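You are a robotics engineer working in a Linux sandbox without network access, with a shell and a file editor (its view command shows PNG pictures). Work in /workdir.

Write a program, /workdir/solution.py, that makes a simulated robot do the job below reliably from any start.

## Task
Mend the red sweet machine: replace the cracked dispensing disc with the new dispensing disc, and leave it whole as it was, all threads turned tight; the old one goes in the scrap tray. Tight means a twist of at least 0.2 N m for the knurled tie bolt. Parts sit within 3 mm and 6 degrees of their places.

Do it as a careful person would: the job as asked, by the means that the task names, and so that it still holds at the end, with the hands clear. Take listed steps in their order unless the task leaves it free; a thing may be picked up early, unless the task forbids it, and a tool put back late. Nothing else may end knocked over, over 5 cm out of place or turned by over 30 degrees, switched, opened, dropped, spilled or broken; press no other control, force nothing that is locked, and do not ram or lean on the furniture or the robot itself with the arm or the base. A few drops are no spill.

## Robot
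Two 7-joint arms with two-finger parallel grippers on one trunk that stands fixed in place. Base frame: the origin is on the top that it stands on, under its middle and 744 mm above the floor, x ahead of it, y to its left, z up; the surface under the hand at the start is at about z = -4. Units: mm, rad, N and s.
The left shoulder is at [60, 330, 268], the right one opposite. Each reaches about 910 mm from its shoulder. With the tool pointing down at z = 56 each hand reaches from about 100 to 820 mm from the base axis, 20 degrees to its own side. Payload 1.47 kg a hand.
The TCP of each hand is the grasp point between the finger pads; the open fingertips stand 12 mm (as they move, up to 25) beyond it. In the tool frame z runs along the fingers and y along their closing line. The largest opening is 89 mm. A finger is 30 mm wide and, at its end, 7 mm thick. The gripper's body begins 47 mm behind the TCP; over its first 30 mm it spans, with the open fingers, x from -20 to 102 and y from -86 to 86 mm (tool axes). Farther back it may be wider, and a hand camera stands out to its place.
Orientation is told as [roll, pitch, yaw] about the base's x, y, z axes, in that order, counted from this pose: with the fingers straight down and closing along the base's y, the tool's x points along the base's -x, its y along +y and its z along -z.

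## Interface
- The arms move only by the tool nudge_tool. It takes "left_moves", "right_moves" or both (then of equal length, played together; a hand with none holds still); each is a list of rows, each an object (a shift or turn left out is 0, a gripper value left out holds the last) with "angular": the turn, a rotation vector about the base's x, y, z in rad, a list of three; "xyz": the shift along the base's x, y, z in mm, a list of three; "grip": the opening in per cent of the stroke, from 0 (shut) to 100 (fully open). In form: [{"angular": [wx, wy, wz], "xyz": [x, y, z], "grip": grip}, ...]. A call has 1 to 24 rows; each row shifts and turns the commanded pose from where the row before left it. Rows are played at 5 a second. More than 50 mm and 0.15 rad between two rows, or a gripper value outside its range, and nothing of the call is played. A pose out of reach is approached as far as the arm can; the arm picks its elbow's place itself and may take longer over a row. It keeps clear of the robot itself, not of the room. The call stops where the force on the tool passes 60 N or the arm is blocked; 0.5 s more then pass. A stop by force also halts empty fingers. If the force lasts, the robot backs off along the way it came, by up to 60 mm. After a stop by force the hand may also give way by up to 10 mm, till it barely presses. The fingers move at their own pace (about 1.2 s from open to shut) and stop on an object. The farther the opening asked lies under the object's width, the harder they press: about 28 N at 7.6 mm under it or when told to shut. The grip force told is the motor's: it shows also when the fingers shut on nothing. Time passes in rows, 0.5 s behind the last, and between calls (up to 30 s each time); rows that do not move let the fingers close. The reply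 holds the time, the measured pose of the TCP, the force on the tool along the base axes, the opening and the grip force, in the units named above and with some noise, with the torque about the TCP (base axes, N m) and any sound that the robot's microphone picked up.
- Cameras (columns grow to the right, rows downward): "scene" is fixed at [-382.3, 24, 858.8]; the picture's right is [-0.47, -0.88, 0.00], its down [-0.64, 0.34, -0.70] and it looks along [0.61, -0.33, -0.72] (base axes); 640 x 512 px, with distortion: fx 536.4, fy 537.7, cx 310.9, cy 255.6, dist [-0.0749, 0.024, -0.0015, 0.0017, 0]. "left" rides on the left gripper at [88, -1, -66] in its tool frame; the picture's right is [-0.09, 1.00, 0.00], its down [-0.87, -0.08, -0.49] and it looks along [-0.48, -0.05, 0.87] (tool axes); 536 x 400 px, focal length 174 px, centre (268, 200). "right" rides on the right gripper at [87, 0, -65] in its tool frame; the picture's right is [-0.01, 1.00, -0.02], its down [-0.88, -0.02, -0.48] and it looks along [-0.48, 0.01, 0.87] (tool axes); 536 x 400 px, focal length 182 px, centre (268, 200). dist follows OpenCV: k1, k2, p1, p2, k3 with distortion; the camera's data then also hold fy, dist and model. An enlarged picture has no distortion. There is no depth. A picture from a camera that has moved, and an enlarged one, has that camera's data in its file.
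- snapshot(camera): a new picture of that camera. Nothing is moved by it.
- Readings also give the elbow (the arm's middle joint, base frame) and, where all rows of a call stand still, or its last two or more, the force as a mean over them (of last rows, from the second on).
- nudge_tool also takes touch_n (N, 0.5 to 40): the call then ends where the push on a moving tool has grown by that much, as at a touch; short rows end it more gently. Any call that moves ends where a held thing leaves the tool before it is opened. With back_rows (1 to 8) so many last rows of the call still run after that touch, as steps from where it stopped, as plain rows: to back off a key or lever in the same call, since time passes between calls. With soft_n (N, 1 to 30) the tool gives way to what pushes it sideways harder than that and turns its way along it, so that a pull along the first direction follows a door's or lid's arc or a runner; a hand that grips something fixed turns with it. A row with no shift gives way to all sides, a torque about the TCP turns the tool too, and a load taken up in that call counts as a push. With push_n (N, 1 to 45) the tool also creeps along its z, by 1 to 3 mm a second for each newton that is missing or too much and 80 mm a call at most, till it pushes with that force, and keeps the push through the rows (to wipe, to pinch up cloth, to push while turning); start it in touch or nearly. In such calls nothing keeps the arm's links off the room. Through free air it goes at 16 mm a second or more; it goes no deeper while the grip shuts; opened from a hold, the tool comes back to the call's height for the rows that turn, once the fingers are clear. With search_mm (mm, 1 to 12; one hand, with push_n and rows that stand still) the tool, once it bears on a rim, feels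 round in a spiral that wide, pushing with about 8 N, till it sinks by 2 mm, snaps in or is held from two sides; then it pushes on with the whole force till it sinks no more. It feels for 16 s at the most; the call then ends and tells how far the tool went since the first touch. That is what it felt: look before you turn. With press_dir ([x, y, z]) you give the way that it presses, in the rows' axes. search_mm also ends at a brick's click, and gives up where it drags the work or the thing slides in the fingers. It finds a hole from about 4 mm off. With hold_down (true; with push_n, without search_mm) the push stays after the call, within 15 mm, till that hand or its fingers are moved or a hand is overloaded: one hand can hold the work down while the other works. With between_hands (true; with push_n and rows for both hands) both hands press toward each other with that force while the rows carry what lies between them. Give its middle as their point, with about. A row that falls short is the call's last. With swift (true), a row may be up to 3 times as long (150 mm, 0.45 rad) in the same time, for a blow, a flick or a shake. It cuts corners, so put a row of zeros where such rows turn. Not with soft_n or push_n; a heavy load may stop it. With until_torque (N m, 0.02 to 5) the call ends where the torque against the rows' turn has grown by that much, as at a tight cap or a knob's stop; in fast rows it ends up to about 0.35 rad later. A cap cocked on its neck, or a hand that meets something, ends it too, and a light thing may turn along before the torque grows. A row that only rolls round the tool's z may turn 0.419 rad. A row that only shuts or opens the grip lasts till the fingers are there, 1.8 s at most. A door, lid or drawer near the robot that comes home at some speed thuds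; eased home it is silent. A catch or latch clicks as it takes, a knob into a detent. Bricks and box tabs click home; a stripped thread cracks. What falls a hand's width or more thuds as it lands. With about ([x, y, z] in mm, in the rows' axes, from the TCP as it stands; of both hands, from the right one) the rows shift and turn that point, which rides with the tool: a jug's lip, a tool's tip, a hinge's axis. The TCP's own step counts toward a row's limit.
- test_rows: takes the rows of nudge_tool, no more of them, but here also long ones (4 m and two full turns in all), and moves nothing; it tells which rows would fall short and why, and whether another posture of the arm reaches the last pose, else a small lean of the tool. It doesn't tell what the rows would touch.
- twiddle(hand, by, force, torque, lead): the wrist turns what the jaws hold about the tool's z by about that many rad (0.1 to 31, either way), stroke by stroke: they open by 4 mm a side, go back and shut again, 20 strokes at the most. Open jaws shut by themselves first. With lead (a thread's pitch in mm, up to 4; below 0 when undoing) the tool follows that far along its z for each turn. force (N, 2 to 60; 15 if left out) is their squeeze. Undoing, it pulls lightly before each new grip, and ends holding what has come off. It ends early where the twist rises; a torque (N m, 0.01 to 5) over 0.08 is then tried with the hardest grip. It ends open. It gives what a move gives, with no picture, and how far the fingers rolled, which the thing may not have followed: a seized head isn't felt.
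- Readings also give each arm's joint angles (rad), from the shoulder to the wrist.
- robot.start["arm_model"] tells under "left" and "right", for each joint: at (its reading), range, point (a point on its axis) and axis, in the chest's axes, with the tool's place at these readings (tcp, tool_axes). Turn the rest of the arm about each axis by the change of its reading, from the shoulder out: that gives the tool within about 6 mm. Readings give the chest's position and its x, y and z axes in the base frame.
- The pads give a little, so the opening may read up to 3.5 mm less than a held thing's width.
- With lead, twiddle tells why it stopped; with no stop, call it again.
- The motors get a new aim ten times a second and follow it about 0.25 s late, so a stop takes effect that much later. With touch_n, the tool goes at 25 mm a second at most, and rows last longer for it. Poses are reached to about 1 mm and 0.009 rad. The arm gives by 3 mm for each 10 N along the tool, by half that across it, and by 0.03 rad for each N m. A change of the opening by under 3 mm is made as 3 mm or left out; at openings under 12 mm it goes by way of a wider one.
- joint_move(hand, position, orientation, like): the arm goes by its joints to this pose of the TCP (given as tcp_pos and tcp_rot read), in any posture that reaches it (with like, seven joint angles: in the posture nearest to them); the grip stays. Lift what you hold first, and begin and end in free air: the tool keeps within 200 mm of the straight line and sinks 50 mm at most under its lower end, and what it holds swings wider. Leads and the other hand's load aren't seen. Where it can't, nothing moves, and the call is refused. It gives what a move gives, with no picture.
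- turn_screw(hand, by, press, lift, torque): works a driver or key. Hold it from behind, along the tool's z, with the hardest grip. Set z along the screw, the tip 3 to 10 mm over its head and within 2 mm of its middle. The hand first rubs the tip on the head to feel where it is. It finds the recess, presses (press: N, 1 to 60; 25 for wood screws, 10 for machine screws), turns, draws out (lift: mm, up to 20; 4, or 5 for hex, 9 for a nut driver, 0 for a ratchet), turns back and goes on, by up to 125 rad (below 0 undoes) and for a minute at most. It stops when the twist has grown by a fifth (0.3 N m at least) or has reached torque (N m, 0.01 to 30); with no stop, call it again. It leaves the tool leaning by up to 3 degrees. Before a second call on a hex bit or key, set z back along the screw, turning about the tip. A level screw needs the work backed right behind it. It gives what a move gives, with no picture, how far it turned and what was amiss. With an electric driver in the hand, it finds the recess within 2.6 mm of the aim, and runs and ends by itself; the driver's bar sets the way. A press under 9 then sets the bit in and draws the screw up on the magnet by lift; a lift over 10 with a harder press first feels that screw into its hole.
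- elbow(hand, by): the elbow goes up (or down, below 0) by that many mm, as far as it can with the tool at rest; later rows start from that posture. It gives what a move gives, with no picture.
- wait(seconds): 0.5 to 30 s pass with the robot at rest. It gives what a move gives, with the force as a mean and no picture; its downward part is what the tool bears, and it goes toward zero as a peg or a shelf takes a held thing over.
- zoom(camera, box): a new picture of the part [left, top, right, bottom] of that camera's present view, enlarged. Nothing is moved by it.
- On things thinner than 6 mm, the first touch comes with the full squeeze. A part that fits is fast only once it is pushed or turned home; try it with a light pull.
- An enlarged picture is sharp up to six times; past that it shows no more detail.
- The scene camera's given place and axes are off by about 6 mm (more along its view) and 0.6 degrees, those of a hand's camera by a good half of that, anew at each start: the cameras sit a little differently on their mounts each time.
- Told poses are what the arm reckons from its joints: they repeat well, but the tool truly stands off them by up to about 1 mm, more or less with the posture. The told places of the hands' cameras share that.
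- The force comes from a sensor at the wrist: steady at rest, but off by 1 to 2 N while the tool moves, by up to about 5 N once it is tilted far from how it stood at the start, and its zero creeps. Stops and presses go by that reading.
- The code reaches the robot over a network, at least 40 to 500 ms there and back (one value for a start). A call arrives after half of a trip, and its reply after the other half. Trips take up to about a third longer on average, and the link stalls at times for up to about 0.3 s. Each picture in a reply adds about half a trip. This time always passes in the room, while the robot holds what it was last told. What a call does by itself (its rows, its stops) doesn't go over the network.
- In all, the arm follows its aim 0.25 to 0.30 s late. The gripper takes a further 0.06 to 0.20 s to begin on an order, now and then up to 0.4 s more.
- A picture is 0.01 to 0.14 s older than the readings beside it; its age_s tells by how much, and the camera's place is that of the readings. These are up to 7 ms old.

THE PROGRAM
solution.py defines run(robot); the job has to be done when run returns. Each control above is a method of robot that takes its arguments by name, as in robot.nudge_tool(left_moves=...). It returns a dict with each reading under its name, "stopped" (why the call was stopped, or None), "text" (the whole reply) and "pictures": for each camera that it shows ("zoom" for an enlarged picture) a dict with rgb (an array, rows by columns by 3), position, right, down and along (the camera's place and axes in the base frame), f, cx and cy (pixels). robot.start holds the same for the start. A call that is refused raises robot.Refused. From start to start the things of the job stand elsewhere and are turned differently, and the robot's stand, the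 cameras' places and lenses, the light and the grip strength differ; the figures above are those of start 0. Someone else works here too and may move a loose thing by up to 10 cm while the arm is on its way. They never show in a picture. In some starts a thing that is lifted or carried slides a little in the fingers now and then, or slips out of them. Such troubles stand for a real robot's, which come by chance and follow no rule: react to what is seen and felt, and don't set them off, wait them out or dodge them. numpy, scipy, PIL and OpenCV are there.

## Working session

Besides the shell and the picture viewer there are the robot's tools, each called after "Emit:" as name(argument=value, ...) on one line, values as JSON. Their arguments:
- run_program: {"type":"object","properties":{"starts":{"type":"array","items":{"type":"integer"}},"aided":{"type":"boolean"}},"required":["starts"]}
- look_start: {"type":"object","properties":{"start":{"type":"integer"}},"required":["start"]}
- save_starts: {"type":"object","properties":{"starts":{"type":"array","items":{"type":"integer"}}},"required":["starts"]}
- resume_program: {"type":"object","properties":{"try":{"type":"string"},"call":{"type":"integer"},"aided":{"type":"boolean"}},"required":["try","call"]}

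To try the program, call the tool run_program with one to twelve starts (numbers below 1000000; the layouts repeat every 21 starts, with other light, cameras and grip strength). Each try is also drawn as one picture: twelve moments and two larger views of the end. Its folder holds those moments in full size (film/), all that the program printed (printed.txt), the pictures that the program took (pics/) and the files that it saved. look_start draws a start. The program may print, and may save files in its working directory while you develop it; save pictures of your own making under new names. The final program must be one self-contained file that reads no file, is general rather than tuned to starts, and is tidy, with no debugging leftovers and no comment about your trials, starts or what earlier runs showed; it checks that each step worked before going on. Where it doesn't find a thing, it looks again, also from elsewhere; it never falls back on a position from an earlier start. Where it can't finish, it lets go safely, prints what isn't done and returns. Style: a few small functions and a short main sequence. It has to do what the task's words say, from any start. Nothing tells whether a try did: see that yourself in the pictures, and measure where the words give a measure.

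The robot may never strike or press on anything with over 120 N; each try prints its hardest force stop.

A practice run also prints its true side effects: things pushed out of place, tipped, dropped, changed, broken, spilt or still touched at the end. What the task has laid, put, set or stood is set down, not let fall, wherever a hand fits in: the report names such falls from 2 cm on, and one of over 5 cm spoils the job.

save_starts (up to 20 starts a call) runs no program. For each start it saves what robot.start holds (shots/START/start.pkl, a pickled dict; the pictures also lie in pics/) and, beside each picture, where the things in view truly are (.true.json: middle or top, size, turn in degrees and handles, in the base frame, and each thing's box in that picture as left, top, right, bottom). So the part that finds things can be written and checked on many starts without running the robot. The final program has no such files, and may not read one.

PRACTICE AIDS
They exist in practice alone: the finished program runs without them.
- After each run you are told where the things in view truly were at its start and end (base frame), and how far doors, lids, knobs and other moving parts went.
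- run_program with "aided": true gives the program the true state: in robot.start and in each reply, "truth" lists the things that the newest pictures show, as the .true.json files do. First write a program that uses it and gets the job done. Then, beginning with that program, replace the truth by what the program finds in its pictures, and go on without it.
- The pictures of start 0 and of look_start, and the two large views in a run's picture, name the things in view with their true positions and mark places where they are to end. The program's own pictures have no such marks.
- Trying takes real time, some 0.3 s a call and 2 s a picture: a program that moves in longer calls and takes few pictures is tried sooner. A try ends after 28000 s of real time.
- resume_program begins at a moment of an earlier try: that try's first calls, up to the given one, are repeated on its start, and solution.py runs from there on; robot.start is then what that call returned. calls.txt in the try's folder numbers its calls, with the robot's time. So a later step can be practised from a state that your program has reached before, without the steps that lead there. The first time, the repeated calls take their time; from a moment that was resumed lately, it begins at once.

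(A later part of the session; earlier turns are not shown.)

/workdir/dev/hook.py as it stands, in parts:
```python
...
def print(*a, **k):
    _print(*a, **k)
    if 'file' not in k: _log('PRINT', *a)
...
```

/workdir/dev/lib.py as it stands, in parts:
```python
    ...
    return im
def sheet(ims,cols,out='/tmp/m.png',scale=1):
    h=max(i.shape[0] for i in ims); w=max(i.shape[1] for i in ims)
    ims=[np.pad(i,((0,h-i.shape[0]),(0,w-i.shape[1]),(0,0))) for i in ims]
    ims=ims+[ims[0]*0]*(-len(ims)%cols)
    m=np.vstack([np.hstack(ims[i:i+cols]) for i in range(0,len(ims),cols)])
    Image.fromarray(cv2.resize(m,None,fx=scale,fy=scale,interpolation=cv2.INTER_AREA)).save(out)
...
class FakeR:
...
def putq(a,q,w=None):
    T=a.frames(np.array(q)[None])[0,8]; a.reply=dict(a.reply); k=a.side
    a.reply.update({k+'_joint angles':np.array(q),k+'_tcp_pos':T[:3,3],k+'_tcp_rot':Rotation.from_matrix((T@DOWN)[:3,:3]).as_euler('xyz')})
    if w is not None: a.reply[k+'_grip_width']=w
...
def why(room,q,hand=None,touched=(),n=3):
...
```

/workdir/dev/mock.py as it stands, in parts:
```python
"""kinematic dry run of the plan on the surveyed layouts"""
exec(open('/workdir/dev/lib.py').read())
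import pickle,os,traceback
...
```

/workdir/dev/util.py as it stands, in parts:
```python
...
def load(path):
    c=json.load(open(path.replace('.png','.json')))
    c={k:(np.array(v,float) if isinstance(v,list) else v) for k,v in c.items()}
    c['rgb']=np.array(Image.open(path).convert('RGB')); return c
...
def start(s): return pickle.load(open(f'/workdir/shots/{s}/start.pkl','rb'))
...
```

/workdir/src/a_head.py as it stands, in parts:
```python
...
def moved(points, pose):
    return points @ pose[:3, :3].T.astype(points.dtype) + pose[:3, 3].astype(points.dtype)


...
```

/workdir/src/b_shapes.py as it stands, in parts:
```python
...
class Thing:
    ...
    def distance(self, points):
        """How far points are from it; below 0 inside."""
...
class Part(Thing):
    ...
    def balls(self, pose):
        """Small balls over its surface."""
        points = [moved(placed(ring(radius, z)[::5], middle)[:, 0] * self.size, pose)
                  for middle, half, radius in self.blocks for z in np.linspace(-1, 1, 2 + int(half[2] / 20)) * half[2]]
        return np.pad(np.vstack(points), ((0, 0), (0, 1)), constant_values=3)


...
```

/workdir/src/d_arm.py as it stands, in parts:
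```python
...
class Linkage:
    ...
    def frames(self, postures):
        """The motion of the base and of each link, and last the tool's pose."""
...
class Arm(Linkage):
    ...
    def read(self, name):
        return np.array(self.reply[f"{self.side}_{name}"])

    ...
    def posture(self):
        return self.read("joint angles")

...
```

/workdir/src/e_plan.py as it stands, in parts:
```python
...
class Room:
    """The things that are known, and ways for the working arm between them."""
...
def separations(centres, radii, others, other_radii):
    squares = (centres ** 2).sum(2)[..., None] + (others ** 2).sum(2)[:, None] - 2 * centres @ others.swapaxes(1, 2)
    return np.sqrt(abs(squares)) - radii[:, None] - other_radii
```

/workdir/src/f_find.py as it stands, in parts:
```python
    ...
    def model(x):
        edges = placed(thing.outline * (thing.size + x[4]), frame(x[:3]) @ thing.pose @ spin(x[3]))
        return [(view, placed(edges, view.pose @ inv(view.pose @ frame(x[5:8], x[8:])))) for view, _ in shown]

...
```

Emit:
run_program(starts=[0,1,2,9], aided=true)

```text
start 0: the program ran to its end; ended at 481 s after 214 calls; force stops 0; side effects: none; picture: runs/019_start0/film.png
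truly, at the start (base frame, mm): sweet machine body middle [177.0, -164.0, 50.0], turned -53.0 degrees; new dispensing disc middle [90.0, -470.0, 9.0], turned 84.0 degrees; brush plate middle [184.0, -159.0, 99.0], turned -53.0 degrees; globe collar middle [184.0, -159.0, 91.0], turned -53.0 degrees; sweet machine globe middle [184.0, -159.0, 137.0], turned -53.0 degrees; sweet machine lid middle [184.0, -159.0, 188.0], turned -53.0 degrees; knurled tie bolt middle [184.0, -159.0, 156.0], turned -53.0 degrees; cracked dispensing disc middle [184.0, -159.0, 88.0], turned -53.0 degrees; gum scrap top [273.0, -561.0, 0.0], turned -74.0 degrees; leaflet middle [461.0, -29.0, 139.0], turned -70.0 degrees; scrap tray middle [273.0, -561.0, 11.0], turned -74.0 degrees
truly, at the end (base frame, mm): sweet machine body middle [177.0, -164.0, 50.0], turned -53.0 degrees; new dispensing disc middle [90.0, -470.0, 9.0], turned 84.0 degrees; brush plate middle [184.0, -159.0, 99.0], turned -53.0 degrees; globe collar middle [184.0, -159.0, 91.0], turned -53.0 degrees; sweet machine globe middle [184.0, -159.0, 137.0], turned -53.0 degrees; sweet machine lid middle [184.0, -159.0, 188.0], turned -53.0 degrees; knurled tie bolt middle [184.0, -159.0, 156.0], turned -53.0 degrees; cracked dispensing disc middle [184.0, -159.0, 88.0], turned -53.0 degrees; gum scrap top [273.0, -561.0, 0.0], turned -74.0 degrees; leaflet middle [461.0, -29.0, 139.0], turned -70.0 degrees
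calls 210 t 480.8 cpu 28

start 1: the program ran to its end; ended at 495 s after 214 calls; force stops 0; side effects: none; picture: runs/019_start1/film.png
truly, at the start (base frame, mm): sweet machine body middle [440.0, -162.0, 54.0], turned 131.0 degrees; new dispensing disc middle [291.0, -65.0, 9.0], turned -139.0 degrees; brush plate middle [434.0, -168.0, 108.0], turned 131.0 degrees; globe collar middle [434.0, -168.0, 99.0], turned 131.0 degrees; sweet machine globe middle [434.0, -168.0, 150.0], turned 131.0 degrees; sweet machine lid middle [434.0, -168.0, 206.0], turned 131.0 degrees; knurled tie bolt middle [434.0, -168.0, 170.0], turned 131.0 degrees; cracked dispensing disc middle [434.0, -168.0, 96.0], turned 131.0 degrees; gum scrap top [139.0, 87.0, -2.0], turned 140.0 degrees; bolt stand middle [289.0, 239.0, 25.0], turned 170.0 degrees
truly, at the end (base frame, mm): sweet machine body middle [440.0, -162.0, 54.0], turned 131.0 degrees; new dispensing disc middle [291.0, -65.0, 9.0], turned -139.0 degrees; brush plate middle [434.0, -168.0, 108.0], turned 131.0 degrees; globe collar middle [434.0, -168.0, 99.0], turned 131.0 degrees; sweet machine globe middle [434.0, -168.0, 150.0], turned 131.0 degrees; sweet machine lid middle [434.0, -168.0, 206.0], turned 131.0 degrees; knurled tie bolt middle [434.0, -168.0, 170.0], turned 131.0 degrees; cracked dispensing disc middle [434.0, -168.0, 96.0], turned 131.0 degrees; gum scrap top [139.0, 87.0, -2.0], turned 140.0 degrees; bolt stand middle [289.0, 239.0, 25.0], turned 170.0 degrees; scrap tray middle [139.0, 87.0, 9.0], turned 140.0 degrees
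calls 211 t 494.6 cpu 28

start 2: the program ran to its end; ended at 458 s after 214 calls; force stops 0; side effects: none; picture: runs/019_start2/film.png
truly, at the start (base frame, mm): sweet machine body middle [420.0, -193.0, 55.0], turned 167.0 degrees; new dispensing disc middle [349.0, 72.0, 11.0], turned -166.0 degrees; brush plate middle [418.0, -202.0, 109.0], turned 167.0 degrees; globe collar middle [418.0, -202.0, 100.0], turned 167.0 degrees; sweet machine globe middle [418.0, -202.0, 151.0], turned 167.0 degrees; sweet machine lid middle [418.0, -202.0, 206.0], turned 167.0 degrees; knurled tie bolt middle [418.0, -202.0, 171.0], turned 167.0 degrees; cracked dispensing disc middle [418.0, -202.0, 97.0], turned 167.0 degrees; gum scrap top [95.0, 154.0, 1.0], turned 113.0 degrees; leaflet middle [313.0, -521.0, 124.0], turned 129.0 degrees
truly, at the end (base frame, mm): sweet machine body middle [420.0, -193.0, 55.0], turned 167.0 degrees; new dispensing disc middle [349.0, 72.0, 11.0], turned -166.0 degrees; brush plate middle [418.0, -202.0, 109.0], turned 167.0 degrees; globe collar middle [418.0, -202.0, 100.0], turned 167.0 degrees; sweet machine globe middle [418.0, -202.0, 151.0], turned 167.0 degrees; sweet machine lid middle [418.0, -202.0, 206.0], turned 167.0 degrees; knurled tie bolt middle [418.0, -202.0, 171.0], turned 167.0 degrees; cracked dispensing disc middle [418.0, -202.0, 97.0], turned 167.0 degrees; gum scrap top [95.0, 154.0, 1.0], turned 113.0 degrees
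calls 208 t 458.4 cpu 28

start 9: the program ran to its end; ended at 484 s after 214 calls; force stops 0; side effects: none; picture: runs/019_start9/film.png
truly, at the start (base frame, mm): sweet machine body middle [472.0, 49.0, 52.0], turned 31.0 degrees; new dispensing disc middle [527.0, 387.0, 9.0], turned 62.0 degrees; brush plate middle [468.0, 57.0, 106.0], turned 31.0 degrees; globe collar middle [468.0, 57.0, 96.0], turned 31.0 degrees; sweet machine globe middle [468.0, 57.0, 147.0], turned 31.0 degrees; sweet machine lid middle [468.0, 57.0, 202.0], turned 31.0 degrees; knurled tie bolt middle [468.0, 57.0, 166.0], turned 31.0 degrees; cracked dispensing disc middle [468.0, 57.0, 94.0], turned 31.0 degrees; gum scrap top [391.0, 531.0, -2.0], turned 101.0 degrees; leaflet middle [218.0, 23.0, 136.0], turned 78.0 degrees
truly, at the end (base frame, mm): sweet machine body middle [472.0, 49.0, 52.0], turned 31.0 degrees; new dispensing disc middle [527.0, 387.0, 9.0], turned 62.0 degrees; brush plate middle [468.0, 57.0, 106.0], turned 31.0 degrees; globe collar middle [468.0, 57.0, 96.0], turned 31.0 degrees; sweet machine globe middle [468.0, 57.0, 147.0], turned 31.0 degrees; sweet machine lid middle [468.0, 57.0, 202.0], turned 31.0 degrees; knurled tie bolt middle [468.0, 57.0, 166.0], turned 31.0 degrees; cracked dispensing disc middle [468.0, 57.0, 94.0], turned 31.0 degrees; gum scrap top [391.0, 531.0, -2.0], turned 101.0 degrees; leaflet middle [218.0, 23.0, 136.0], turned 78.0 degrees
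calls 213 t 484.2 cpu 28
```

```bash
cd /workdir; cat > /tmp/a.py <<'E'
exec(open('/workdir/dev/lib.py').read())
N=0
for s in 0,1,2,9:
    D,W=pickle.load(open(f'runs/019_start{s}/jumps.pkl','rb'))
    room=Room(FakeR(util.start(s)))
    for t in room.things: t.pose,t.size=W[t.name]
    for d in D:
        if room.arm.side!=d['side']: room.arm,room.idle=room.idle,room.arm
        putq(room.idle,d['idle']); putq(room.arm,d['start']); a=room.arm; N+=1
        dev=abs(d['reached']-d['goal']).max()
        if d['end']!='ok' or dev>.12:
            P=np.linspace(d['start'],d['goal'],30); T=a.frames(P)[:,8]; X=T[:,:3,3]
            w=min((why(room,q,n=2) for q in P),key=lambda w:w[0][0])
            c,_=a.balls(np.array([d['goal'],d['reached']]),a.hand)
            print(s,a.side[0],d['end'][-32:],f"dev {dev:.2f} ball {norm(c[0]-c[1],axis=1).max():.0f}",'\n   ',d['start'],d['goal'],d['reached'] if d['end']=='ok' else '',f"off {norm(X-np.linspace(X[0],X[-1],30),axis=1).max():.0f} sink {X[[0,-1],2].min()-X[:,2].min():.0f}",w[:1],d['text'] if d['end']=='ok' else '')
print(N)
E
python3 /tmp/a.py | sed 's/  */ /g' | cut -c1-260
```

```text
0 r ok dev 0.23 ball 16 
 [-0.48 0.16 -0.01 2.73 1.27 1.38 2.22] [-0.98 -0.01 -0.17 2.12 -0.57 1.03 0.47] [-0.76 -0.01 -0.39 2.12 -0.57 1.03 0.47] off 94 sink 21 [(23, 'scrap tray', 35)] []
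0 r ok dev 0.14 ball 10 
 [-0.24 -0.21 -0.18 1.72 -0.13 1.55 0.72] [-0.4 -0. 0.74 2.16 0.34 1.48 0.78] [-0.26 -0. 0.6 2.15 0.33 1.48 0.78] off 70 sink 0 [(23, 'leaflet', 50)] []
0 r ound no way there; nothing moved dev 1.19 ball 274 
 [-0.21 0.1 -0.67 1.87 -1.22 1.66 0. ] [-0.67 0.75 -0.63 1.03 -1.47 1.27 -1.19] off 24 sink 0 [(37, 'own', (48, 23))] 
0 r ok dev 0.18 ball 12 
 [-1.4 0.04 0.03 2.29 0.07 1.38 -0.08] [-0.63 0.02 0.3 2.21 0.13 1.11 0.37] [-0.81 0.02 0.48 2.21 0.13 1.11 0.38] off 55 sink 0 [(37, 'own', (48, 23))] []
0 r ound no way there; nothing moved dev 1.87 ball 474 
 [-0.81 0.02 0.48 2.21 0.13 1.11 0.38] [-0.35 0.71 -0.18 0.33 -0.33 1.79 -0.2 ] off 82 sink 0 [(37, 'own', (48, 23))] 
0 l ok dev 0.21 ball 15 
 [-0.52 -0.28 0.43 2.59 -0.04 0.63 1.59] [-0.82 0. 0.56 2.52 -0.43 1.4 1.19] [-0.61 0. 0.35 2.52 -0.43 1.4 1.18] off 29 sink 11 [(31, 'wall', 50)] []
0 l ok dev 0.57 ball 98 
 [ 0.17 -0.36 -0.48 2.01 -0.21 1.51 0.89] [ 0.2 -0.86 -0.09 1.74 -0.01 0.75 0.59] [-0.28 -0.84 0.01 1.71 0.56 0.85 0.24] off 99 sink 0 [(37, 'own', (48, 23))] []
0 l ok dev 2.58 ball 355 
 [-0.76 -0.55 0.24 2.11 0.56 1.25 1.2 ] [-0.24 -1.42 0.14 2.45 0.34 1.19 -0.72] [ 1.08 -0.82 0.02 2.02 2.38 -1.39 -2.73] off 26 sink 0 [(37, 'own', (48, 23))] []
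0 r ok dev 1.27 ball 270 
 [-0.48 -0.12 0.38 2.19 0.01 0.59 0.78] [-1.48 -1.09 0.46 2.28 -0.39 0.1 -0.51] [-0.28 -0.81 0.05 2.16 -1.66 0.93 0.15] off 113 sink 0 [(33, 'idle', 14)] []
0 r ok dev 0.55 ball 94 
 [-0.28 -0.81 0.05 2.16 -1.66 0.93 0.15] [-0.18 -1.11 -0.23 1.75 -0.82 0.8 -0.13] [-0.56 -1.04 -0.25 1.79 -0.27 0.63 -0.46] off 15 sink 0 [(36, 'own', (48, 23))] []
0 r ok dev 0.14 ball 10 
 [ 0.36 -0.07 -0.01 1.59 -0.25 1.74 1.2 ] [-0.17 -0.04 -0.31 1.41 0.26 1.55 0.89] [-0.03 -0.04 -0.44 1.41 0.25 1.54 0.89] off 25 sink 0 [(37, 'own', (48, 23))] []
0 r ound no way there; nothing moved dev 0.57 ball 309 
 [-0.52 -0.53 0.11 0.76 0.94 1.73 -0.15] [-0.62 -0.91 0.16 0.7 0.36 1.55 -0.23] off 16 sink 0 [(11, 'robot', 25)] 
0 r ok dev 0.19 ball 12 
 [ 0.12 -0.65 -0.9 1.96 0.04 1.79 -1.2 ] [-0.45 0.11 0.2 1.15 -0.23 0.91 -1.09] [-0.28 0.1 0.01 1.16 -0.2 0.9 -1.1 ] off 66 sink 0 [(36, 'own', (48, 23))] []
0 r ound no way there; nothing moved dev 1.03 ball 409 
 [ 0.18 -0.61 -0.47 1.55 -0.29 1.94 -0.44] [-0.23 -1.22 -0.08 1.8 0.73 2.16 -0.06] off 21 sink 0 [(37, 'own', (48, 23))] 
0 r ok dev 0.21 ball 15 
 [-0.01 0.01 -0.68 2.29 1.18 1.29 0.9 ] [ 0.35 0.02 -0.72 2.27 0.99 1.21 0.32] [ 0.14 0.02 -0.51 2.27 0.98 1.21 0.32] off 4 sink 0 [(37, 'own', (48, 23))] []
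0 r ok dev 0.12 ball 9 
 [ 0.14 0.02 -0.51 2.27 0.98 1.21 0.32] [-0.11 -0.08 -0.5 2.27 1.03 1.25 0.37] [ 0.01 -0.09 -0.62 2.27 1.02 1.25 0.38] off 3 sink 0 [(37, 'own', (48, 23))] []
0 l ok dev 0.13 ball 9 
 [-0.45 -0.58 0.45 2.74 -0.88 2.35 -0.46] [-0.31 0.08 -0.22 1.92 -0.66 2.5 1.46] [-0.43 0.08 -0.09 1.92 -0.66 2.5 1.47] off 9 sink 1 [(32, 'wall', 42)] []
0 l ok dev 0.89 ball 211 
 [-0.07 -0.57 -0.24 2.2 -0.02 2.34 -0.29] [-0.14 -1.14 -0.34 1.85 -0.43 1.75 -0.24] [-1.04 -0.88 -0.28 1.87 0.15 1.64 -0.84] off 56 sink 0 [(37, 'own', (48, 23))] []
0 l ok dev 1.89 ball 440 
 [-1.04 -0.88 -0.28 1.87 0.15 1.64 -0.84] [-0.61 -1.63 -1.38 2.21 0.37 1.93 -0.74] [-1.63 0.26 -0.9 1.99 0.39 2.79 -2.47] off 49 sink 0 [(31, 'wall', 47)] []
1 r ok dev 0.13 ball 10 
 [ 1.19 0.1 0.18 2.32 -0.13 1.86 0.38] [ 0.87 -0.14 -0.32 2.26 0.13 2.33 1.71] [ 0.73 -0.13 -0.19 2.26 0.13 2.33 1.7 ] off 9 sink 0 [(37, 'own', (48, 23))] []
1 r ound no way there; nothing moved dev 1.64 ball 385 
 [-0.4 -0.06 -0.11 1.92 -0.29 1.9 -0.06] [-0.28 0.7 -0.28 0.28 -0.4 1.92 -0.27] off 53 sink 0 [(15, 'leaflet', 50)] 
1 r ound no way there; nothing moved dev 0.92 ball 516 
 [ 0.51 -0.52 0.11 1.57 0.05 2.19 0.1 ] [ 1.43 -0.16 0.07 0.75 0.61 1.54 -0.31] off 95 sink 0 [(23, 'wall', 15)] 
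1 r ok dev 0.25 ball 18 
 [ 0.32 0.18 -0.17 1.78 -0.22 0.46 -0.05] [ 1. 0.01 -0.69 2.26 -0.95 0.81 0.95] [ 0.75 0.01 -0.45 2.26 -0.95 0.81 0.96] off 20 sink 0 [(26, 'lid', 45)] []
1 l ok dev 0.37 ball 25 
 [ 0.62 -0.14 -0.14 2.29 0.13 1.44 -1.41] [ 0.7 0.04 -0.62 1.64 -1.16 1.26 -0.33] [ 0.34 0.04 -0.25 1.64 -1.17 1.27 -0.32] off 75 sink 0 [(37, 'own', (48, 23))] []
1 l ok dev 0.19 ball 13 
 [-0.41 0.21 0.12 2.11 0.53 1.35 0.47] [-0.48 0.03 -0.51 2.07 0.23 1.11 1.57] [-0.67 0.02 -0.33 2.08 0.23 1.1 1.57] off 43 sink 0 [(37, 'own', (48, 23))] []
1 l ok dev 0.15 ball 11 
 [-0.64 -0.08 -0.3 2.15 0.09 1.25 1.62] [-1.02 0.12 0.34 2.25 -0.63 1.24 -0.82] [-0.87 0.12 0.18 2.25 -0.62 1.23 -0.83] off 16 sink 0 [(37, 'own', (48, 23))] []
1 l ok dev 2.56 ball 347 
 [-0.73 -0.4 0.69 2.45 0.29 1.37 -1.27] [-0.24 -1.41 0.18 2.47 0.32 1.2 -0.93] [ 1.04 -0.79 -0. 2.06 2.42 -1.36 -2.97] off 52 sink 0 [(30, 'wall', 15)] []
1 l ok dev 0.37 ball 26 
 [-0.19 0.2 0.46 1.92 0.01 -0.08 0.34] [ 0.93 -0.03 -0.8 1.99 -0.42 0.95 -0.58] [ 0.56 -0.02 -0.43 2. -0.41 0.94 -0.58] off 45 sink 0 [(37, 'own', (48, 23))] []
1 r ok dev 0.20 ball 59 
 [-0.44 0.1 0.81 1.78 -1.25 1.22 -0.37] [-1.45 -0.91 0.81 1.95 -1.42 0.62 -1.46] [-1.25 -0.75 0.8 1.95 -1.58 0.81 -1.44] off 86 sink 0 [(37, 'own', (48, 23))] []
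1 r ok dev 0.20 ball 13 
 [-0.01 0.35 -0.07 0.93 1.05 1.31 0.2 ] [ 1.02 0.04 -0.64 1.55 0.25 1.93 -2.03] [ 0.83 0.04 -0.45 1.55 0.25 1.93 -2.02] off 75 sink 0 [(37, 'own', (48, 23))] []
1 r ok dev 0.12 ball 9 
 [ 0.6 0.2 -0.15 2.11 -0.41 0.61 0.28] [0.32 0. 0.15 1.66 0.03 1.27 1.07] [ 0.44 -0. 0.03 1.67 0.03 1.26 1.07] off 23 sink 0 [(27, 'lid', 45)] []
1 r ok dev 0.16 ball 11 
 [ 0.87 0.27 0.28 0.78 -0.81 2.73 0.32] [ 0.31 0.1 0.35 1.43 -0.35 1.81 0.13] [ 0.46 0.1 0.18 1.43 -0.35 1.81 0.12] off 18 sink 0 [(27, 'own', (48, 21))] []
1 r ok dev 0.18 ball 13 
 [ 0.46 0.1 0.18 1.43 -0.35 1.81 0.12] [ 0.38 -0.07 0.45 1.53 -0.57 1.74 0.39] [ 0.56 -0.06 0.27 1.53 -0.57 1.75 0.39] off 3 sink 0 [(29, 'idle', 47)] []
1 r ok dev 0.14 ball 10 
 [-0.32 -0.26 0.57 2.13 -0.44 1.07 -0.92] [ 0.44 -0.01 -0.16 2.28 -0.9 1.03 0.37] [ 0.3 -0.01 -0.02 2.28 -0.89 1.03 0.36] off 6 sink 0 [(14, 'globe', 43)] []
1 l ound no way there; nothing moved dev 0.65 ball 334 
 [ 0.12 -1.15 0.47 1.94 -0.58 1.13 -0.07] [ 0.22 -0.85 0.62 1.42 -0.56 0.72 0.58] off 25 sink 0 [(32, 'wall', 12)] 
1 l ok dev 0.21 ball 15 
 [ 0.38 0.15 -0.13 1.93 -0.14 1.5 0.6 ] [ 1.04 0.01 -1.45 2.29 -0.4 0.66 -0.52] [ 0.83 0. -1.24 2.29 -0.41 0.67 -0.52] off 32 sink 0 [(37, 'own', (48, 23))] []
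1 l ok dev 2.17 ball 295 
 [-0.46 -0.53 0.65 2.13 1.13 0.68 0.37] [-0.76 -0.97 1.21 2.56 -0.1 -0.57 0.03] [ 0.96 -0.36 -0.17 2.38 -2.27 0.68 1.39] off 93 sink 0 [(37, 'own', (48, 23))] []
1 l ok dev 0.13 ball 9 
 [ 0.9 -0.69 0.18 2.55 -2.88 0.87 0.81] [ 0.87 0.1 -0.39 2.56 -1.8 1.59 -1.17] [ 0.74 0.09 -0.27 2.57 -1.81 1.6 -1.18] off 125 sink 0 [(11, 'limit', 5)] []
2 r ok dev 0.12 ball 9 
 [ 0.64 -0.14 -0.24 2.21 0.15 2.34 1.59] [-0.06 -0.03 0. 2.04 0.34 1.94 2.16] [ 0.06 -0.04 -0.12 2.04 0.34 1.94 2.17] off 19 sink 0 [(37, 'own', (48, 23))] []
2 r ok dev 0.26 ball 19 
 [ 0.3 0.27 -0.36 0.89 -0.07 1.82 0.46] [-0.01 -0.02 -0.12 1.7 0.02 1.74 0.65] [ 0.25 -0.02 -0.38 1.7 0.02 1.74 0.65] off 19 sink 0 [(37, 'own', (48, 23))] []
2 r ound no way there; nothing moved dev 1.76 ball 511 
 [-0.04 -0.15 0.05 2.07 0.84 1.19 0.23] [-0.22 0.68 -0.25 0.31 -0.21 1.8 -0.22] off 71 sink 0 [(36, 'own', (48, 23))] 
2 r ok dev 0.17 ball 12 
 [-0.2 0.32 -0.06 1.94 -0.09 1.74 -0.41] [-1.09 -0.02 0.29 1.58 0.07 1.68 0.93] [-0.92 -0.02 0.12 1.58 0.07 1.68 0.93] off 35 sink 0 [(24, 'leaflet', 28)] []
2 r ok dev 0.52 ball 34 
 [ 0.64 -0.45 0.03 1.61 0.09 2.18 0.01] [ 0.02 0.54 0.17 0.5 -0.56 1.14 -0.96] [ 0.2 0.56 -0.35 0.48 -0.14 1.12 -1.06] off 95 sink 0 [(15, 'idle', 50)] []
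2 r ok dev 0.32 ball 22 
 [ 0.27 0.21 -0.53 1.67 -0.21 1.1 -0.46] [ 0.96 0.02 -0.92 2.19 -0.94 1.22 0.69] [ 0.65 0.02 -0.6 2.19 -0.94 1.23 0.69] off 10 sink 0 [(36, 'own', (48, 23))] []
2 r ok dev 0.13 ball 8 
 [ 0.65 0.02 -0.6 2.19 -0.94 1.23 0.69] [ 1.05 0.11 -0.75 1.56 -0.84 1.07 -0.49] [ 0.93 0.1 -0.61 1.56 -0.86 1.08 -0.48] off 33 sink 0 [(36, 'own', (48, 23))] []
2 r ok dev 0.25 ball 17 
 [ 0.29 -0.3 -0.01 1.31 0.46 0.58 0.96] [ 0.48 0.04 -1.08 1.91 -0.91 0.42 1.28] [ 0.24 0.03 -0.83 1.91 -0.92 0.43 1.29] off 129 sink 0 [(36, 'own', (48, 23))] []
2 l ok dev 0.18 ball 13 
 [ 1.03 -0.2 -0.68 2.63 0.03 0.56 0.71] [-1.09 -0.02 0.28 2.02 -0.75 1.09 2.02] [-0.91 -0.02 0.1 2.02 -0.75 1.09 2.01] off 124 sink 0 [(37, 'own', (48, 23))] []
2 l ok dev 0.37 ball 25 
 [ 0.62 -0.14 -0.14 2.29 0.14 1.43 -1.41] [ 0.7 0.04 -0.62 1.64 -1.16 1.26 -0.33] [ 0.34 0.04 -0.25 1.63 -1.17 1.27 -0.33] off 75 sink 0 [(37, 'own', (48, 23))] []
2 l ok dev 0.18 ball 12 
 [-0.39 0.21 0.1 2.12 0.55 1.35 0.46] [-0.48 0.02 -0.52 2.08 0.24 1.11 1.56] [-0.65 0.02 -0.34 2.08 0.23 1.1 1.57] off 42 sink 0 [(37, 'own', (48, 23))] []
2 l ok dev 0.14 ball 10 
 [-0.64 -0.08 -0.33 2.15 0.1 1.26 1.61] [-1.01 0.12 0.33 2.25 -0.63 1.25 -0.82] [-0.87 0.13 0.18 2.24 -0.61 1.24 -0.84] off 17 sink 0 [(37, 'own', (48, 23))] []
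2 l ok dev 2.56 ball 346 
 [-0.72 -0.38 0.68 2.46 0.29 1.37 -1.26] [-0.24 -1.41 0.18 2.47 0.32 1.2 -0.93] [ 1.03 -0.79 0. 2.06 2.41 -1.36 -2.97] off 53 sink 0 [(37, 'own', (48, 23))] []
2 r ok dev 0.34 ball 24 
 [-0.19 0.23 0.49 1.9 0.03 -0.1 0.25] [ 0.93 -0.02 -0.79 1.99 -0.42 0.94 -0.6 ] [ 0.59 -0.02 -0.45 1.99 -0.41 0.94 -0.61] off 48 sink 0 [(36, 'own', (48, 23))] []
2 r ok dev 0.16 ball 11 
 [ 0.01 -0.08 0.67 2.12 -1.27 0.86 -0.18] [-0.17 -0.05 0.78 2.18 -1.17 0.94 -0.31] [-0.02 -0.05 0.63 2.18 -1.18 0.95 -0.31] off 2 sink 0 [(36, 'own', (48, 23))] []
2 r ok dev 0.85 ball 200 
 [-0.02 -0.05 0.63 2.18 -1.18 0.95 -0.31] [-1.1 -1.03 0.66 2.28 -1.36 0.39 -1.4 ] [-0.25 -0.66 0.34 2.28 -1.77 1.05 -1.4 ] off 80 sink 0 [(27, 'leaflet', 7)] []
2 r ok dev 0.37 ball 25 
 [ 0.19 0.22 0.56 1.69 -0.77 0.98 0.06] [ 1.15 -0.04 -0.23 2.05 -0.93 1.72 -2.13] [ 0.79 -0.04 0.13 2.05 -0.92 1.7 -2.14] off 24 sink 21 [(36, 'own', (48, 23))] []
2 r ok dev 0.21 ball 15 
 [ 1.14 -0.17 -0.89 1.84 -0.45 1.57 -0.88] [ 0.14 0. -0.08 2.13 -0.45 1.59 -1.12] [ 0.35 -0. -0.28 2.13 -0.46 1.59 -1.12] off 9 sink 0 [(14, 'lid', 50)] []
2 r ok dev 0.13 ball 9 
 [ 0.33 0.1 -0.3 2.19 -0.51 1.48 -1.16] [ 0.07 -0.01 -0.29 2.19 -0.4 1.51 -1.04] [ 0.2 -0.01 -0.42 2.19 -0.4 1.51 -1.03] off 2 sink 0 [(19, 'globe', 50)] []
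2 r ok dev 0.12 ball 9 
 [ 0.61 0.2 -0.19 2.12 -0.43 0.6 0.26] [0.32 0. 0.15 1.66 0.03 1.27 1.07] [0.44 0. 0.03 1.66 0.03 1.27 1.07] off 24 sink 0 [(36, 'own', (48, 23))] []
2 r ok dev 0.14 ball 10 
 [-0.43 0.16 0.12 1.78 -0.39 1.12 0.4 ] [0.3 0.06 0.28 1.76 0.48 1.14 0.53] [0.16 0.06 0.42 1.76 0.47 1.14 0.54] off 84 sink 0 [(36, 'own', (48, 23))] []
2 r ound no way there; nothing moved dev 1.20 ball 458 
 [ 0.23 -0.07 0.48 1.85 0.52 1.12 0.63] [ 1.18 -0.1 -0.1 2.06 1.71 1.97 1.78] off 84 sink 4 [(31, 'idle', 35)] 
2 l ok dev 1.05 ball 273 
 [-0.43 -0.76 -0.72 1.34 0.06 2.24 2.42] [-0.32 -1.39 -0.31 1.54 -1. 2.18 0.47] [-1.37 -0.77 -0.76 1.64 -0.08 1.63 -0.27] off 15 sink 0 [(37, 'own', (48, 23))] []
2 l ound no way there; nothing moved dev 0.89 ball 529 
 [-1.11 0.24 -0.27 1.31 -0.04 0.42 1.66] [-0.77 0.12 0.06 1.74 -0.33 0.72 0.77] off 45 sink 0 [(11, 'idle', 13)] 
2 l ok dev 0.35 ball 24 
 [-1.11 0.24 -0.27 1.31 -0.04 0.42 1.66] [-0.83 -0. -0.88 1. -0.28 0.48 1.52] [-1.18 0. -0.53 1. -0.28 0.48 1.52] off 30 sink 0 [(13, 'idle', 12)] []
2 l ound no way there; nothing moved dev 0.24 ball 237 
 [-0.81 0.15 -0.53 1.8 0.73 1.25 0.97] [-0.64 0.11 -0.29 1.96 0.73 1.14 0.76] off 11 sink 0 [(12, 'idle', 13)] 
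2 l ound no way there; nothing moved dev 1.52 ball 605 
 [-0.91 0.04 -0.98 2.09 1.68 1. -0.56] [ 0.26 -0.08 -0.97 1.92 0.17 1.19 0.18] off 96 sink 1 [(13, 'idle', 12)] 
2 l ound no way there; nothing moved dev 0.58 ball 592 
 [-0.79 0.3 -0.52 2.09 0.72 1.25 -0.87] [-0.84 -0.28 -0.61 1.74 0.29 0.68 -0.8 ] off 77 sink 0 [(11, 'idle', 13)] 
9 r ok dev 0.16 ball 11 
 [0.37 0.3 0.4 1. 0.88 0.61 1.47] [ 0.59 -0.04 0.13 1.61 1. 0.36 0.68] [ 0.43 -0.04 0.28 1.6 1.02 0.37 0.67] off 19 sink 0 [(23, 'leaflet', 7)] []
9 l ok dev 0.27 ball 18 
 [ 0.49 0.17 -0.7 2.03 0.4 2.11 1.58] [ 0.16 0.03 -0.23 1.84 0.37 0.93 1.39] [ 0.42 0.04 -0.5 1.84 0.38 0.95 1.39] off 66 sink 32 [(37, 'own', (48, 23))] []
9 l ok dev 0.15 ball 10 
 [-0.38 0.13 -0.2 1.93 0.24 1.21 -0.15] [-0.47 -0.02 -0.68 1.98 0.09 1.04 1.26] [-0.62 -0.02 -0.53 1.98 0.08 1.03 1.26] off 25 sink 0 [(26, 'leaflet', 7)] []
9 l ok dev 0.37 ball 26 
 [-0.12 0.21 0.44 1.89 -0.14 -0.12 0.13] [ 0.95 -0.02 -0.8 1.98 -0.47 0.94 -0.64] [ 0.58 -0.02 -0.43 1.99 -0.46 0.94 -0.65] off 44 sink 0 [(37, 'own', (48, 23))] []
9 r ok dev 0.48 ball 61 
 [ 0.66 -0.61 -0.53 1.99 0.06 0.58 0.59] [ 0.53 -0.99 -0.47 1.9 -0.5 0.43 0.5 ] [ 0.29 -0.9 -0.4 1.93 -0.01 0.36 0.17] off 22 sink 0 [(33, 'leaflet', 7)] []
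9 r ound no way there; nothing moved dev 0.61 ball 436 
 [ 0.69 -0.91 -0.07 1.63 0.98 1.32 -0.76] [ 0.95 -1.14 -0.68 1.32 0.74 1.37 -0.88] off 39 sink 0 [(37, 'own', (48, 23))] 
9 r ok dev 0.15 ball 10 
 [ 0.76 -0.32 -0.83 2.2 -0.07 1.55 -0.26] [ 0.18 0.05 -0.52 2.11 -0.01 1.55 -0.61] [ 0.32 0.05 -0.67 2.11 -0.01 1.55 -0.62] off 9 sink 0 [(12, 'leaflet', 7)] []
9 l ok dev 0.15 ball 10 
 [-0.5 -0.07 -0.21 2.19 -0.07 1.26 0. ] [-0.7 0.06 -0.12 2.13 -0.02 1.25 0.17] [-0.56 0.07 -0.27 2.13 -0.01 1.25 0.16] off 1 sink 0 [(14, 'leaflet', 7)] []
9 l ok dev 0.18 ball 13 
 [-0.45 -0.18 -0.11 2.02 -0.5 1.35 0.19] [ 0.02 0. 0.02 1.09 -1.38 1.32 -0.72] [-0.16 0. 0.2 1.09 -1.38 1.32 -0.72] off 74 sink 0 [(27, 'leaflet', 7)] []
9 l ok dev 0.65 ball 45 
 [ 0.72 -0.16 0.71 1.48 0.26 1.13 -0.74] [ 2.07 -0.08 -0.21 1.62 0.32 0.19 0.05] [ 1.42 -0.09 0.41 1.61 0.48 0.22 -0.06] off 20 sink 0 [(18, 'robot', 24)] []
9 l ok dev 0.18 ball 13 
 [ 1.42 -0.09 0.41 1.61 0.48 0.22 -0.06] [ 0.87 -0.06 0.27 1.58 0.44 0.34 -0.42] [ 1.05 -0.05 0.1 1.58 0.41 0.34 -0.39] off 36 sink 0 [(13, 'robot', 24)] []
800
```

```bash
cd /workdir; cat > /tmp/a.py <<'E'
exec(open('/workdir/dev/lib.py').read())
R=[]
for s in 0,1,2,9:
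    D,W=pickle.load(open(f'runs/019_start{s}/jumps.pkl','rb'))
    room=Room(FakeR(util.start(s)))
    for t in room.things: t.pose,t.size=W[t.name]
    for d in D:
        if room.arm.side!=d['side']: room.arm,room.idle=room.idle,room.arm
        putq(room.idle,d['idle']); putq(room.arm,d['start']); a=room.arm
        c,_=a.balls(np.array([d['goal'],d['reached']]),a.hand); dev=norm(c[0]-c[1],axis=1).max()
        F=a.frames(d['goal'][None])[0]; m=np.array([1,1 if a.side=='right' else -1,1])
        el=moved(a.model['point'][3],F[3])*m; wr=moved(a.model['point'][5],F[5])*m
        P=np.linspace(d['start'],d['goal'],20); c,r=a.balls(P,a.hand); o,ro=room.idle.balls(room.idle.posture[None],room.idle.hand)
        R.append(dict(s=s,side=a.side[0],k=2 if d['end']!='ok' else 1 if dev>33 else 0,el=el,wr=wr,tcp=F[8,:3,3]*m,z=F[8,:3,2]*m,q=d['goal'],idle=separations(c,r,o,ro).min(),rob=(room.things[6].distance(c[:,7:])-r[7:]).min(),dev=dev))
for r in R:
    if r['k']: print(r['s'],r['side'],r['k'],r['q'],'el',r['el'].round(),'wr',r['wr'].round(),'tcp',r['tcp'].round(),r['z'],round(r['idle']),round(r['rob']),round(r['dev']))
import matplotlib; matplotlib.use('Agg'); import matplotlib.pyplot as plt
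f,ax=plt.subplots(2,3,figsize=(16,10)); col=[['g','b','r'][r['k']] for r in R]; sz=[5+25*(r['k']>0) for r in R]
g=lambda k:np.array([r[k] for r in R])
for x,(u,v,t) in zip(ax.flat,[(g('el')[:,0],g('el')[:,1],'elbow xy'),(g('el')[:,0],g('el')[:,2],'elbow xz'),(g('tcp')[:,0],g('tcp')[:,1],'tcp xy'),(g('tcp')[:,0],g('tcp')[:,2],'tcp xz'),(g('q')[:,1],g('q')[:,3],'j2 j4'),(g('idle').clip(0,150),g('rob').clip(0,150),'idle robot')]): x.scatter(u,v,c=col,s=sz); x.set_title(t)
plt.tight_layout(); plt.savefig('/tmp/m.png',dpi=80)
E
python3 /tmp/a.py | sed 's/  */ /g' | cut -c1-260
```

```text
0 r 2 [-0.67 0.75 -0.63 1.03 -1.47 1.27 -1.19] el [ 222. -497. 454.] wr [ 376. -810. 494.] tcp [ 241. -1024. 547.] [-0.73 -0.62 0.27] 205 195 274
0 r 2 [-0.35 0.71 -0.18 0.33 -0.33 1.79 -0.2 ] el [ 273. -418. 457.] wr [ 511. -512. 697.] tcp [ 588. -673. 509.] [ 0.06 -0.5 -0.86] 203 199 474
0 l 1 [ 0.2 -0.86 -0.09 1.74 -0.01 0.75 0.59] el [-124. -373. 498.] wr [ 91. -360. 776.] tcp [ 339. -329. 837.] [ 0.99 0.14 -0.06] 410 189 98
0 l 1 [-0.24 -1.42 0.14 2.45 0.34 1.19 -0.72] el [-212. -255. 362.] wr [ 41. -278. 605.] tcp [ 285. -276. 520.] [ 0.81 0.05 -0.59] 380 124 355
0 r 1 [-1.48 -1.09 0.46 2.28 -0.39 0.1 -0.51] el [ 62. -90. 444.] wr [ 224. -351. 614.] tcp [ 358. -543. 723.] [ 0.36 -0.91 0.23] 53 66 270
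0 r 1 [-0.18 -1.11 -0.23 1.75 -0.82 0.8 -0.13] el [-179. -300. 443.] wr [ -58. -401. 757.] tcp [ 106. -567. 867.] [ 0.62 -0.77 0.15] 163 167 94
0 r 2 [-0.62 -0.91 0.16 0.7 0.36 1.55 -0.23] el [ -97. -208. 490.] wr [-204. -102. 807.] tcp [ 27. -118. 921.] [ 0.98 -0.13 0.17] 148 11 309
0 r 2 [-0.23 -1.22 -0.08 1.8 0.73 2.16 -0.06] el [-192. -275. 417.] wr [ -79. -332. 744.] tcp [ 75. -189. 595.] [ 0.36 0.54 -0.76] 164 161 409
0 l 1 [-0.14 -1.14 -0.34 1.85 -0.43 1.75 -0.24] el [-185. -312. 436.] wr [ -47. -452. 727.] tcp [ 121. -567. 568.] [ 0.47 -0.32 -0.82] 268 169 211
0 l 1 [-0.61 -1.63 -1.38 2.21 0.37 1.93 -0.74] el [-209. -204. 259.] wr [-277. -541. 329.] tcp [ -32. -504. 402.] [0.88 0.42 0.21] 235 72 440
1 r 2 [-0.28 0.7 -0.28 0.28 -0.4 1.92 -0.27] el [ 274. -407. 461.] wr [ 503. -480. 716.] tcp [ 548. -658. 535.] [-0.06 -0.56 -0.83] 377 197 385
1 r 2 [ 1.43 -0.16 0.07 0.75 0.61 1.54 -0.31] el [ 57. -325. 566.] wr [ 62. -201. 894.] tcp [-62. 22. 850.] [-0.52 0.74 -0.44] 117 56 516
1 l 1 [-0.24 -1.41 0.18 2.47 0.32 1.2 -0.93] el [-210. -254. 366.] wr [ 55. -270. 596.] tcp [ 293. -273. 496.] [ 0.77 0.02 -0.64] 392 124 347
1 r 1 [-1.45 -0.91 0.81 1.95 -1.42 0.62 -1.46] el [ 73. -119. 477.] wr [ 346. -277. 630.] tcp [ 478. -474. 733.] [ 0.24 -0.84 0.48] 157 118 59
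1 l 2 [ 0.22 -0.85 0.62 1.42 -0.56 0.72 0.58] el [-134. -342. 493.] wr [ -97. -139. 777.] tcp [ 72. -3. 917.] [0.85 0.38 0.37] 300 32 334
1 l 1 [-0.76 -0.97 1.21 2.56 -0.1 -0.57 0.03] el [ -72. -135. 450.] wr [ 273. -138. 385.] tcp [491. -7. 427.] [ 0.96 0.29 -0.01] 261 47 295
2 r 2 [-0.22 0.68 -0.25 0.31 -0.21 1.8 -0.22] el [ 276. -391. 464.] wr [ 511. -452. 717.] tcp [ 620. -592. 529.] [ 0.18 -0.45 -0.87] 177 192 511
2 r 1 [ 0.02 0.54 0.17 0.5 -0.56 1.14 -0.96] el [ 255. -317. 493.] wr [ 509. -296. 734.] tcp [ 753. -354. 673.] [ 0.81 -0.31 -0.49] 36 188 34
2 l 1 [-0.24 -1.41 0.18 2.47 0.32 1.2 -0.93] el [-211. -254. 366.] wr [ 55. -270. 596.] tcp [ 293. -274. 496.] [ 0.77 0.02 -0.64] 390 126 346
2 r 1 [-1.1 -1.03 0.66 2.28 -1.36 0.39 -1.4 ] el [ -15. -110. 454.] wr [ 275. -261. 580.] tcp [ 469. -424. 635.] [ 0.52 -0.8 0.3 ] 253 47 200
2 r 2 [ 1.18 -0.1 -0.1 2.06 1.71 1.97 1.78] el [ 74. -310. 565.] wr [238. -6. 505.] tcp [ 11. 107. 551.] [-0.95 0.16 0.28] 52 94 458
2 l 1 [-0.32 -1.39 -0.31 1.54 -1. 2.18 0.47] el [-210. -258. 371.] wr [-270. -348. 705.] tcp [-221. -548. 549.] [ 0.15 -0.56 -0.81] 124 152 273
2 l 2 [-0.77 0.12 0.06 1.74 -0.33 0.72 0.77] el [ 124. -388. 553.] wr [ 389. -617. 531.] tcp [ 518. -771. 369.] [ 0.28 -0.52 -0.81] 31 200 529
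2 l 2 [-0.64 0.11 -0.29 1.96 0.73 1.14 0.76] el [ 117. -392. 554.] wr [ 318. -663. 457.] tcp [ 465. -654. 245.] [ 0.49 0.32 -0.81] 32 200 237
2 l 2 [ 0.26 -0.08 -0.97 1.92 0.17 1.19 0.18] el [ 77. -370. 562.] wr [ 345. -595. 534.] tcp [ 449. -620. 299.] [ 0.2 0.11 -0.97] 33 189 605
2 l 2 [-0.84 -0.28 -0.61 1.74 0.29 0.68 -0.8 ] el [ 10. -320. 561.] wr [ 39. -655. 661.] tcp [ 110. -893. 591.] [ 0.37 -0.78 -0.51] 31 200 592
9 r 1 [ 0.53 -0.99 -0.47 1.9 -0.5 0.43 0.5 ] el [-116. -462. 469.] wr [ 141. -495. 707.] tcp [ 376. -496. 812.] [ 0.99 -0.01 0.12] 81 191 61
9 r 2 [ 0.95 -1.14 -0.68 1.32 0.74 1.37 -0.88] el [ -58. -553. 427.] wr [ 76. -703. 714.] tcp [ 184. -520. 860.] [0.29 0.89 0.37] 81 196 436
9 l 1 [ 2.07 -0.08 -0.21 1.62 0.32 0.19 0.05] el [ 57. -302. 565.] wr [-39. 25. 652.] tcp [-104. 273. 685.] [-0.34 0.93 -0.15] 121 18 45Traceback (most recent call last):
  File "/tmp/a.py", line 17, in <module>
    import matplotlib; matplotlib.use('Agg'); import matplotlib.pyplot as plt
    ^^^^^^^^^^^^^^^^^
ModuleNotFoundError: No module named 'matplotlib'
```

```bash
cd /workdir; sed -i '/^for r in R:/,$d' /tmp/a.py; cat >> /tmp/a.py <<'E'
g=lambda k:np.array([r[k] for r in R]); K=g('k')
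def plot(u,v,t):
    im=np.full((400,520,3),255,np.uint8); X=(u-u.min())/np.ptp(u)*480+20; Y=380-(v-v.min())/np.ptp(v)*350
    for i in np.argsort(K): cv2.circle(im,(int(X[i]),int(Y[i])),2+2*int(K[i]>0),[(0,170,0),(0,0,255),(255,0,0)][K[i]],-1)
    cv2.putText(im,f'{t} x {u.min():.1f}..{u.max():.1f} y {v.min():.1f}..{v.max():.1f}',(5,15),0,.5,(0,0,0),1); im[:,-1]=0; im[-1]=0; return im
sheet([plot(*a) for a in [(g('el')[:,0],g('el')[:,1],'elbow xy'),(g('wr')[:,0],g('wr')[:,2],'wrist xz'),(g('tcp')[:,0],g('tcp')[:,1],'tcp xy'),(g('tcp')[:,0],g('tcp')[:,2],'tcp xz'),(g('q')[:,1],g('q')[:,3],'j2 j4'),(g('idle').clip(0,150),g('rob').clip(0,150),'idle robot')]],3)
E
python3 /tmp/a.py
```

```text
(no output)
```

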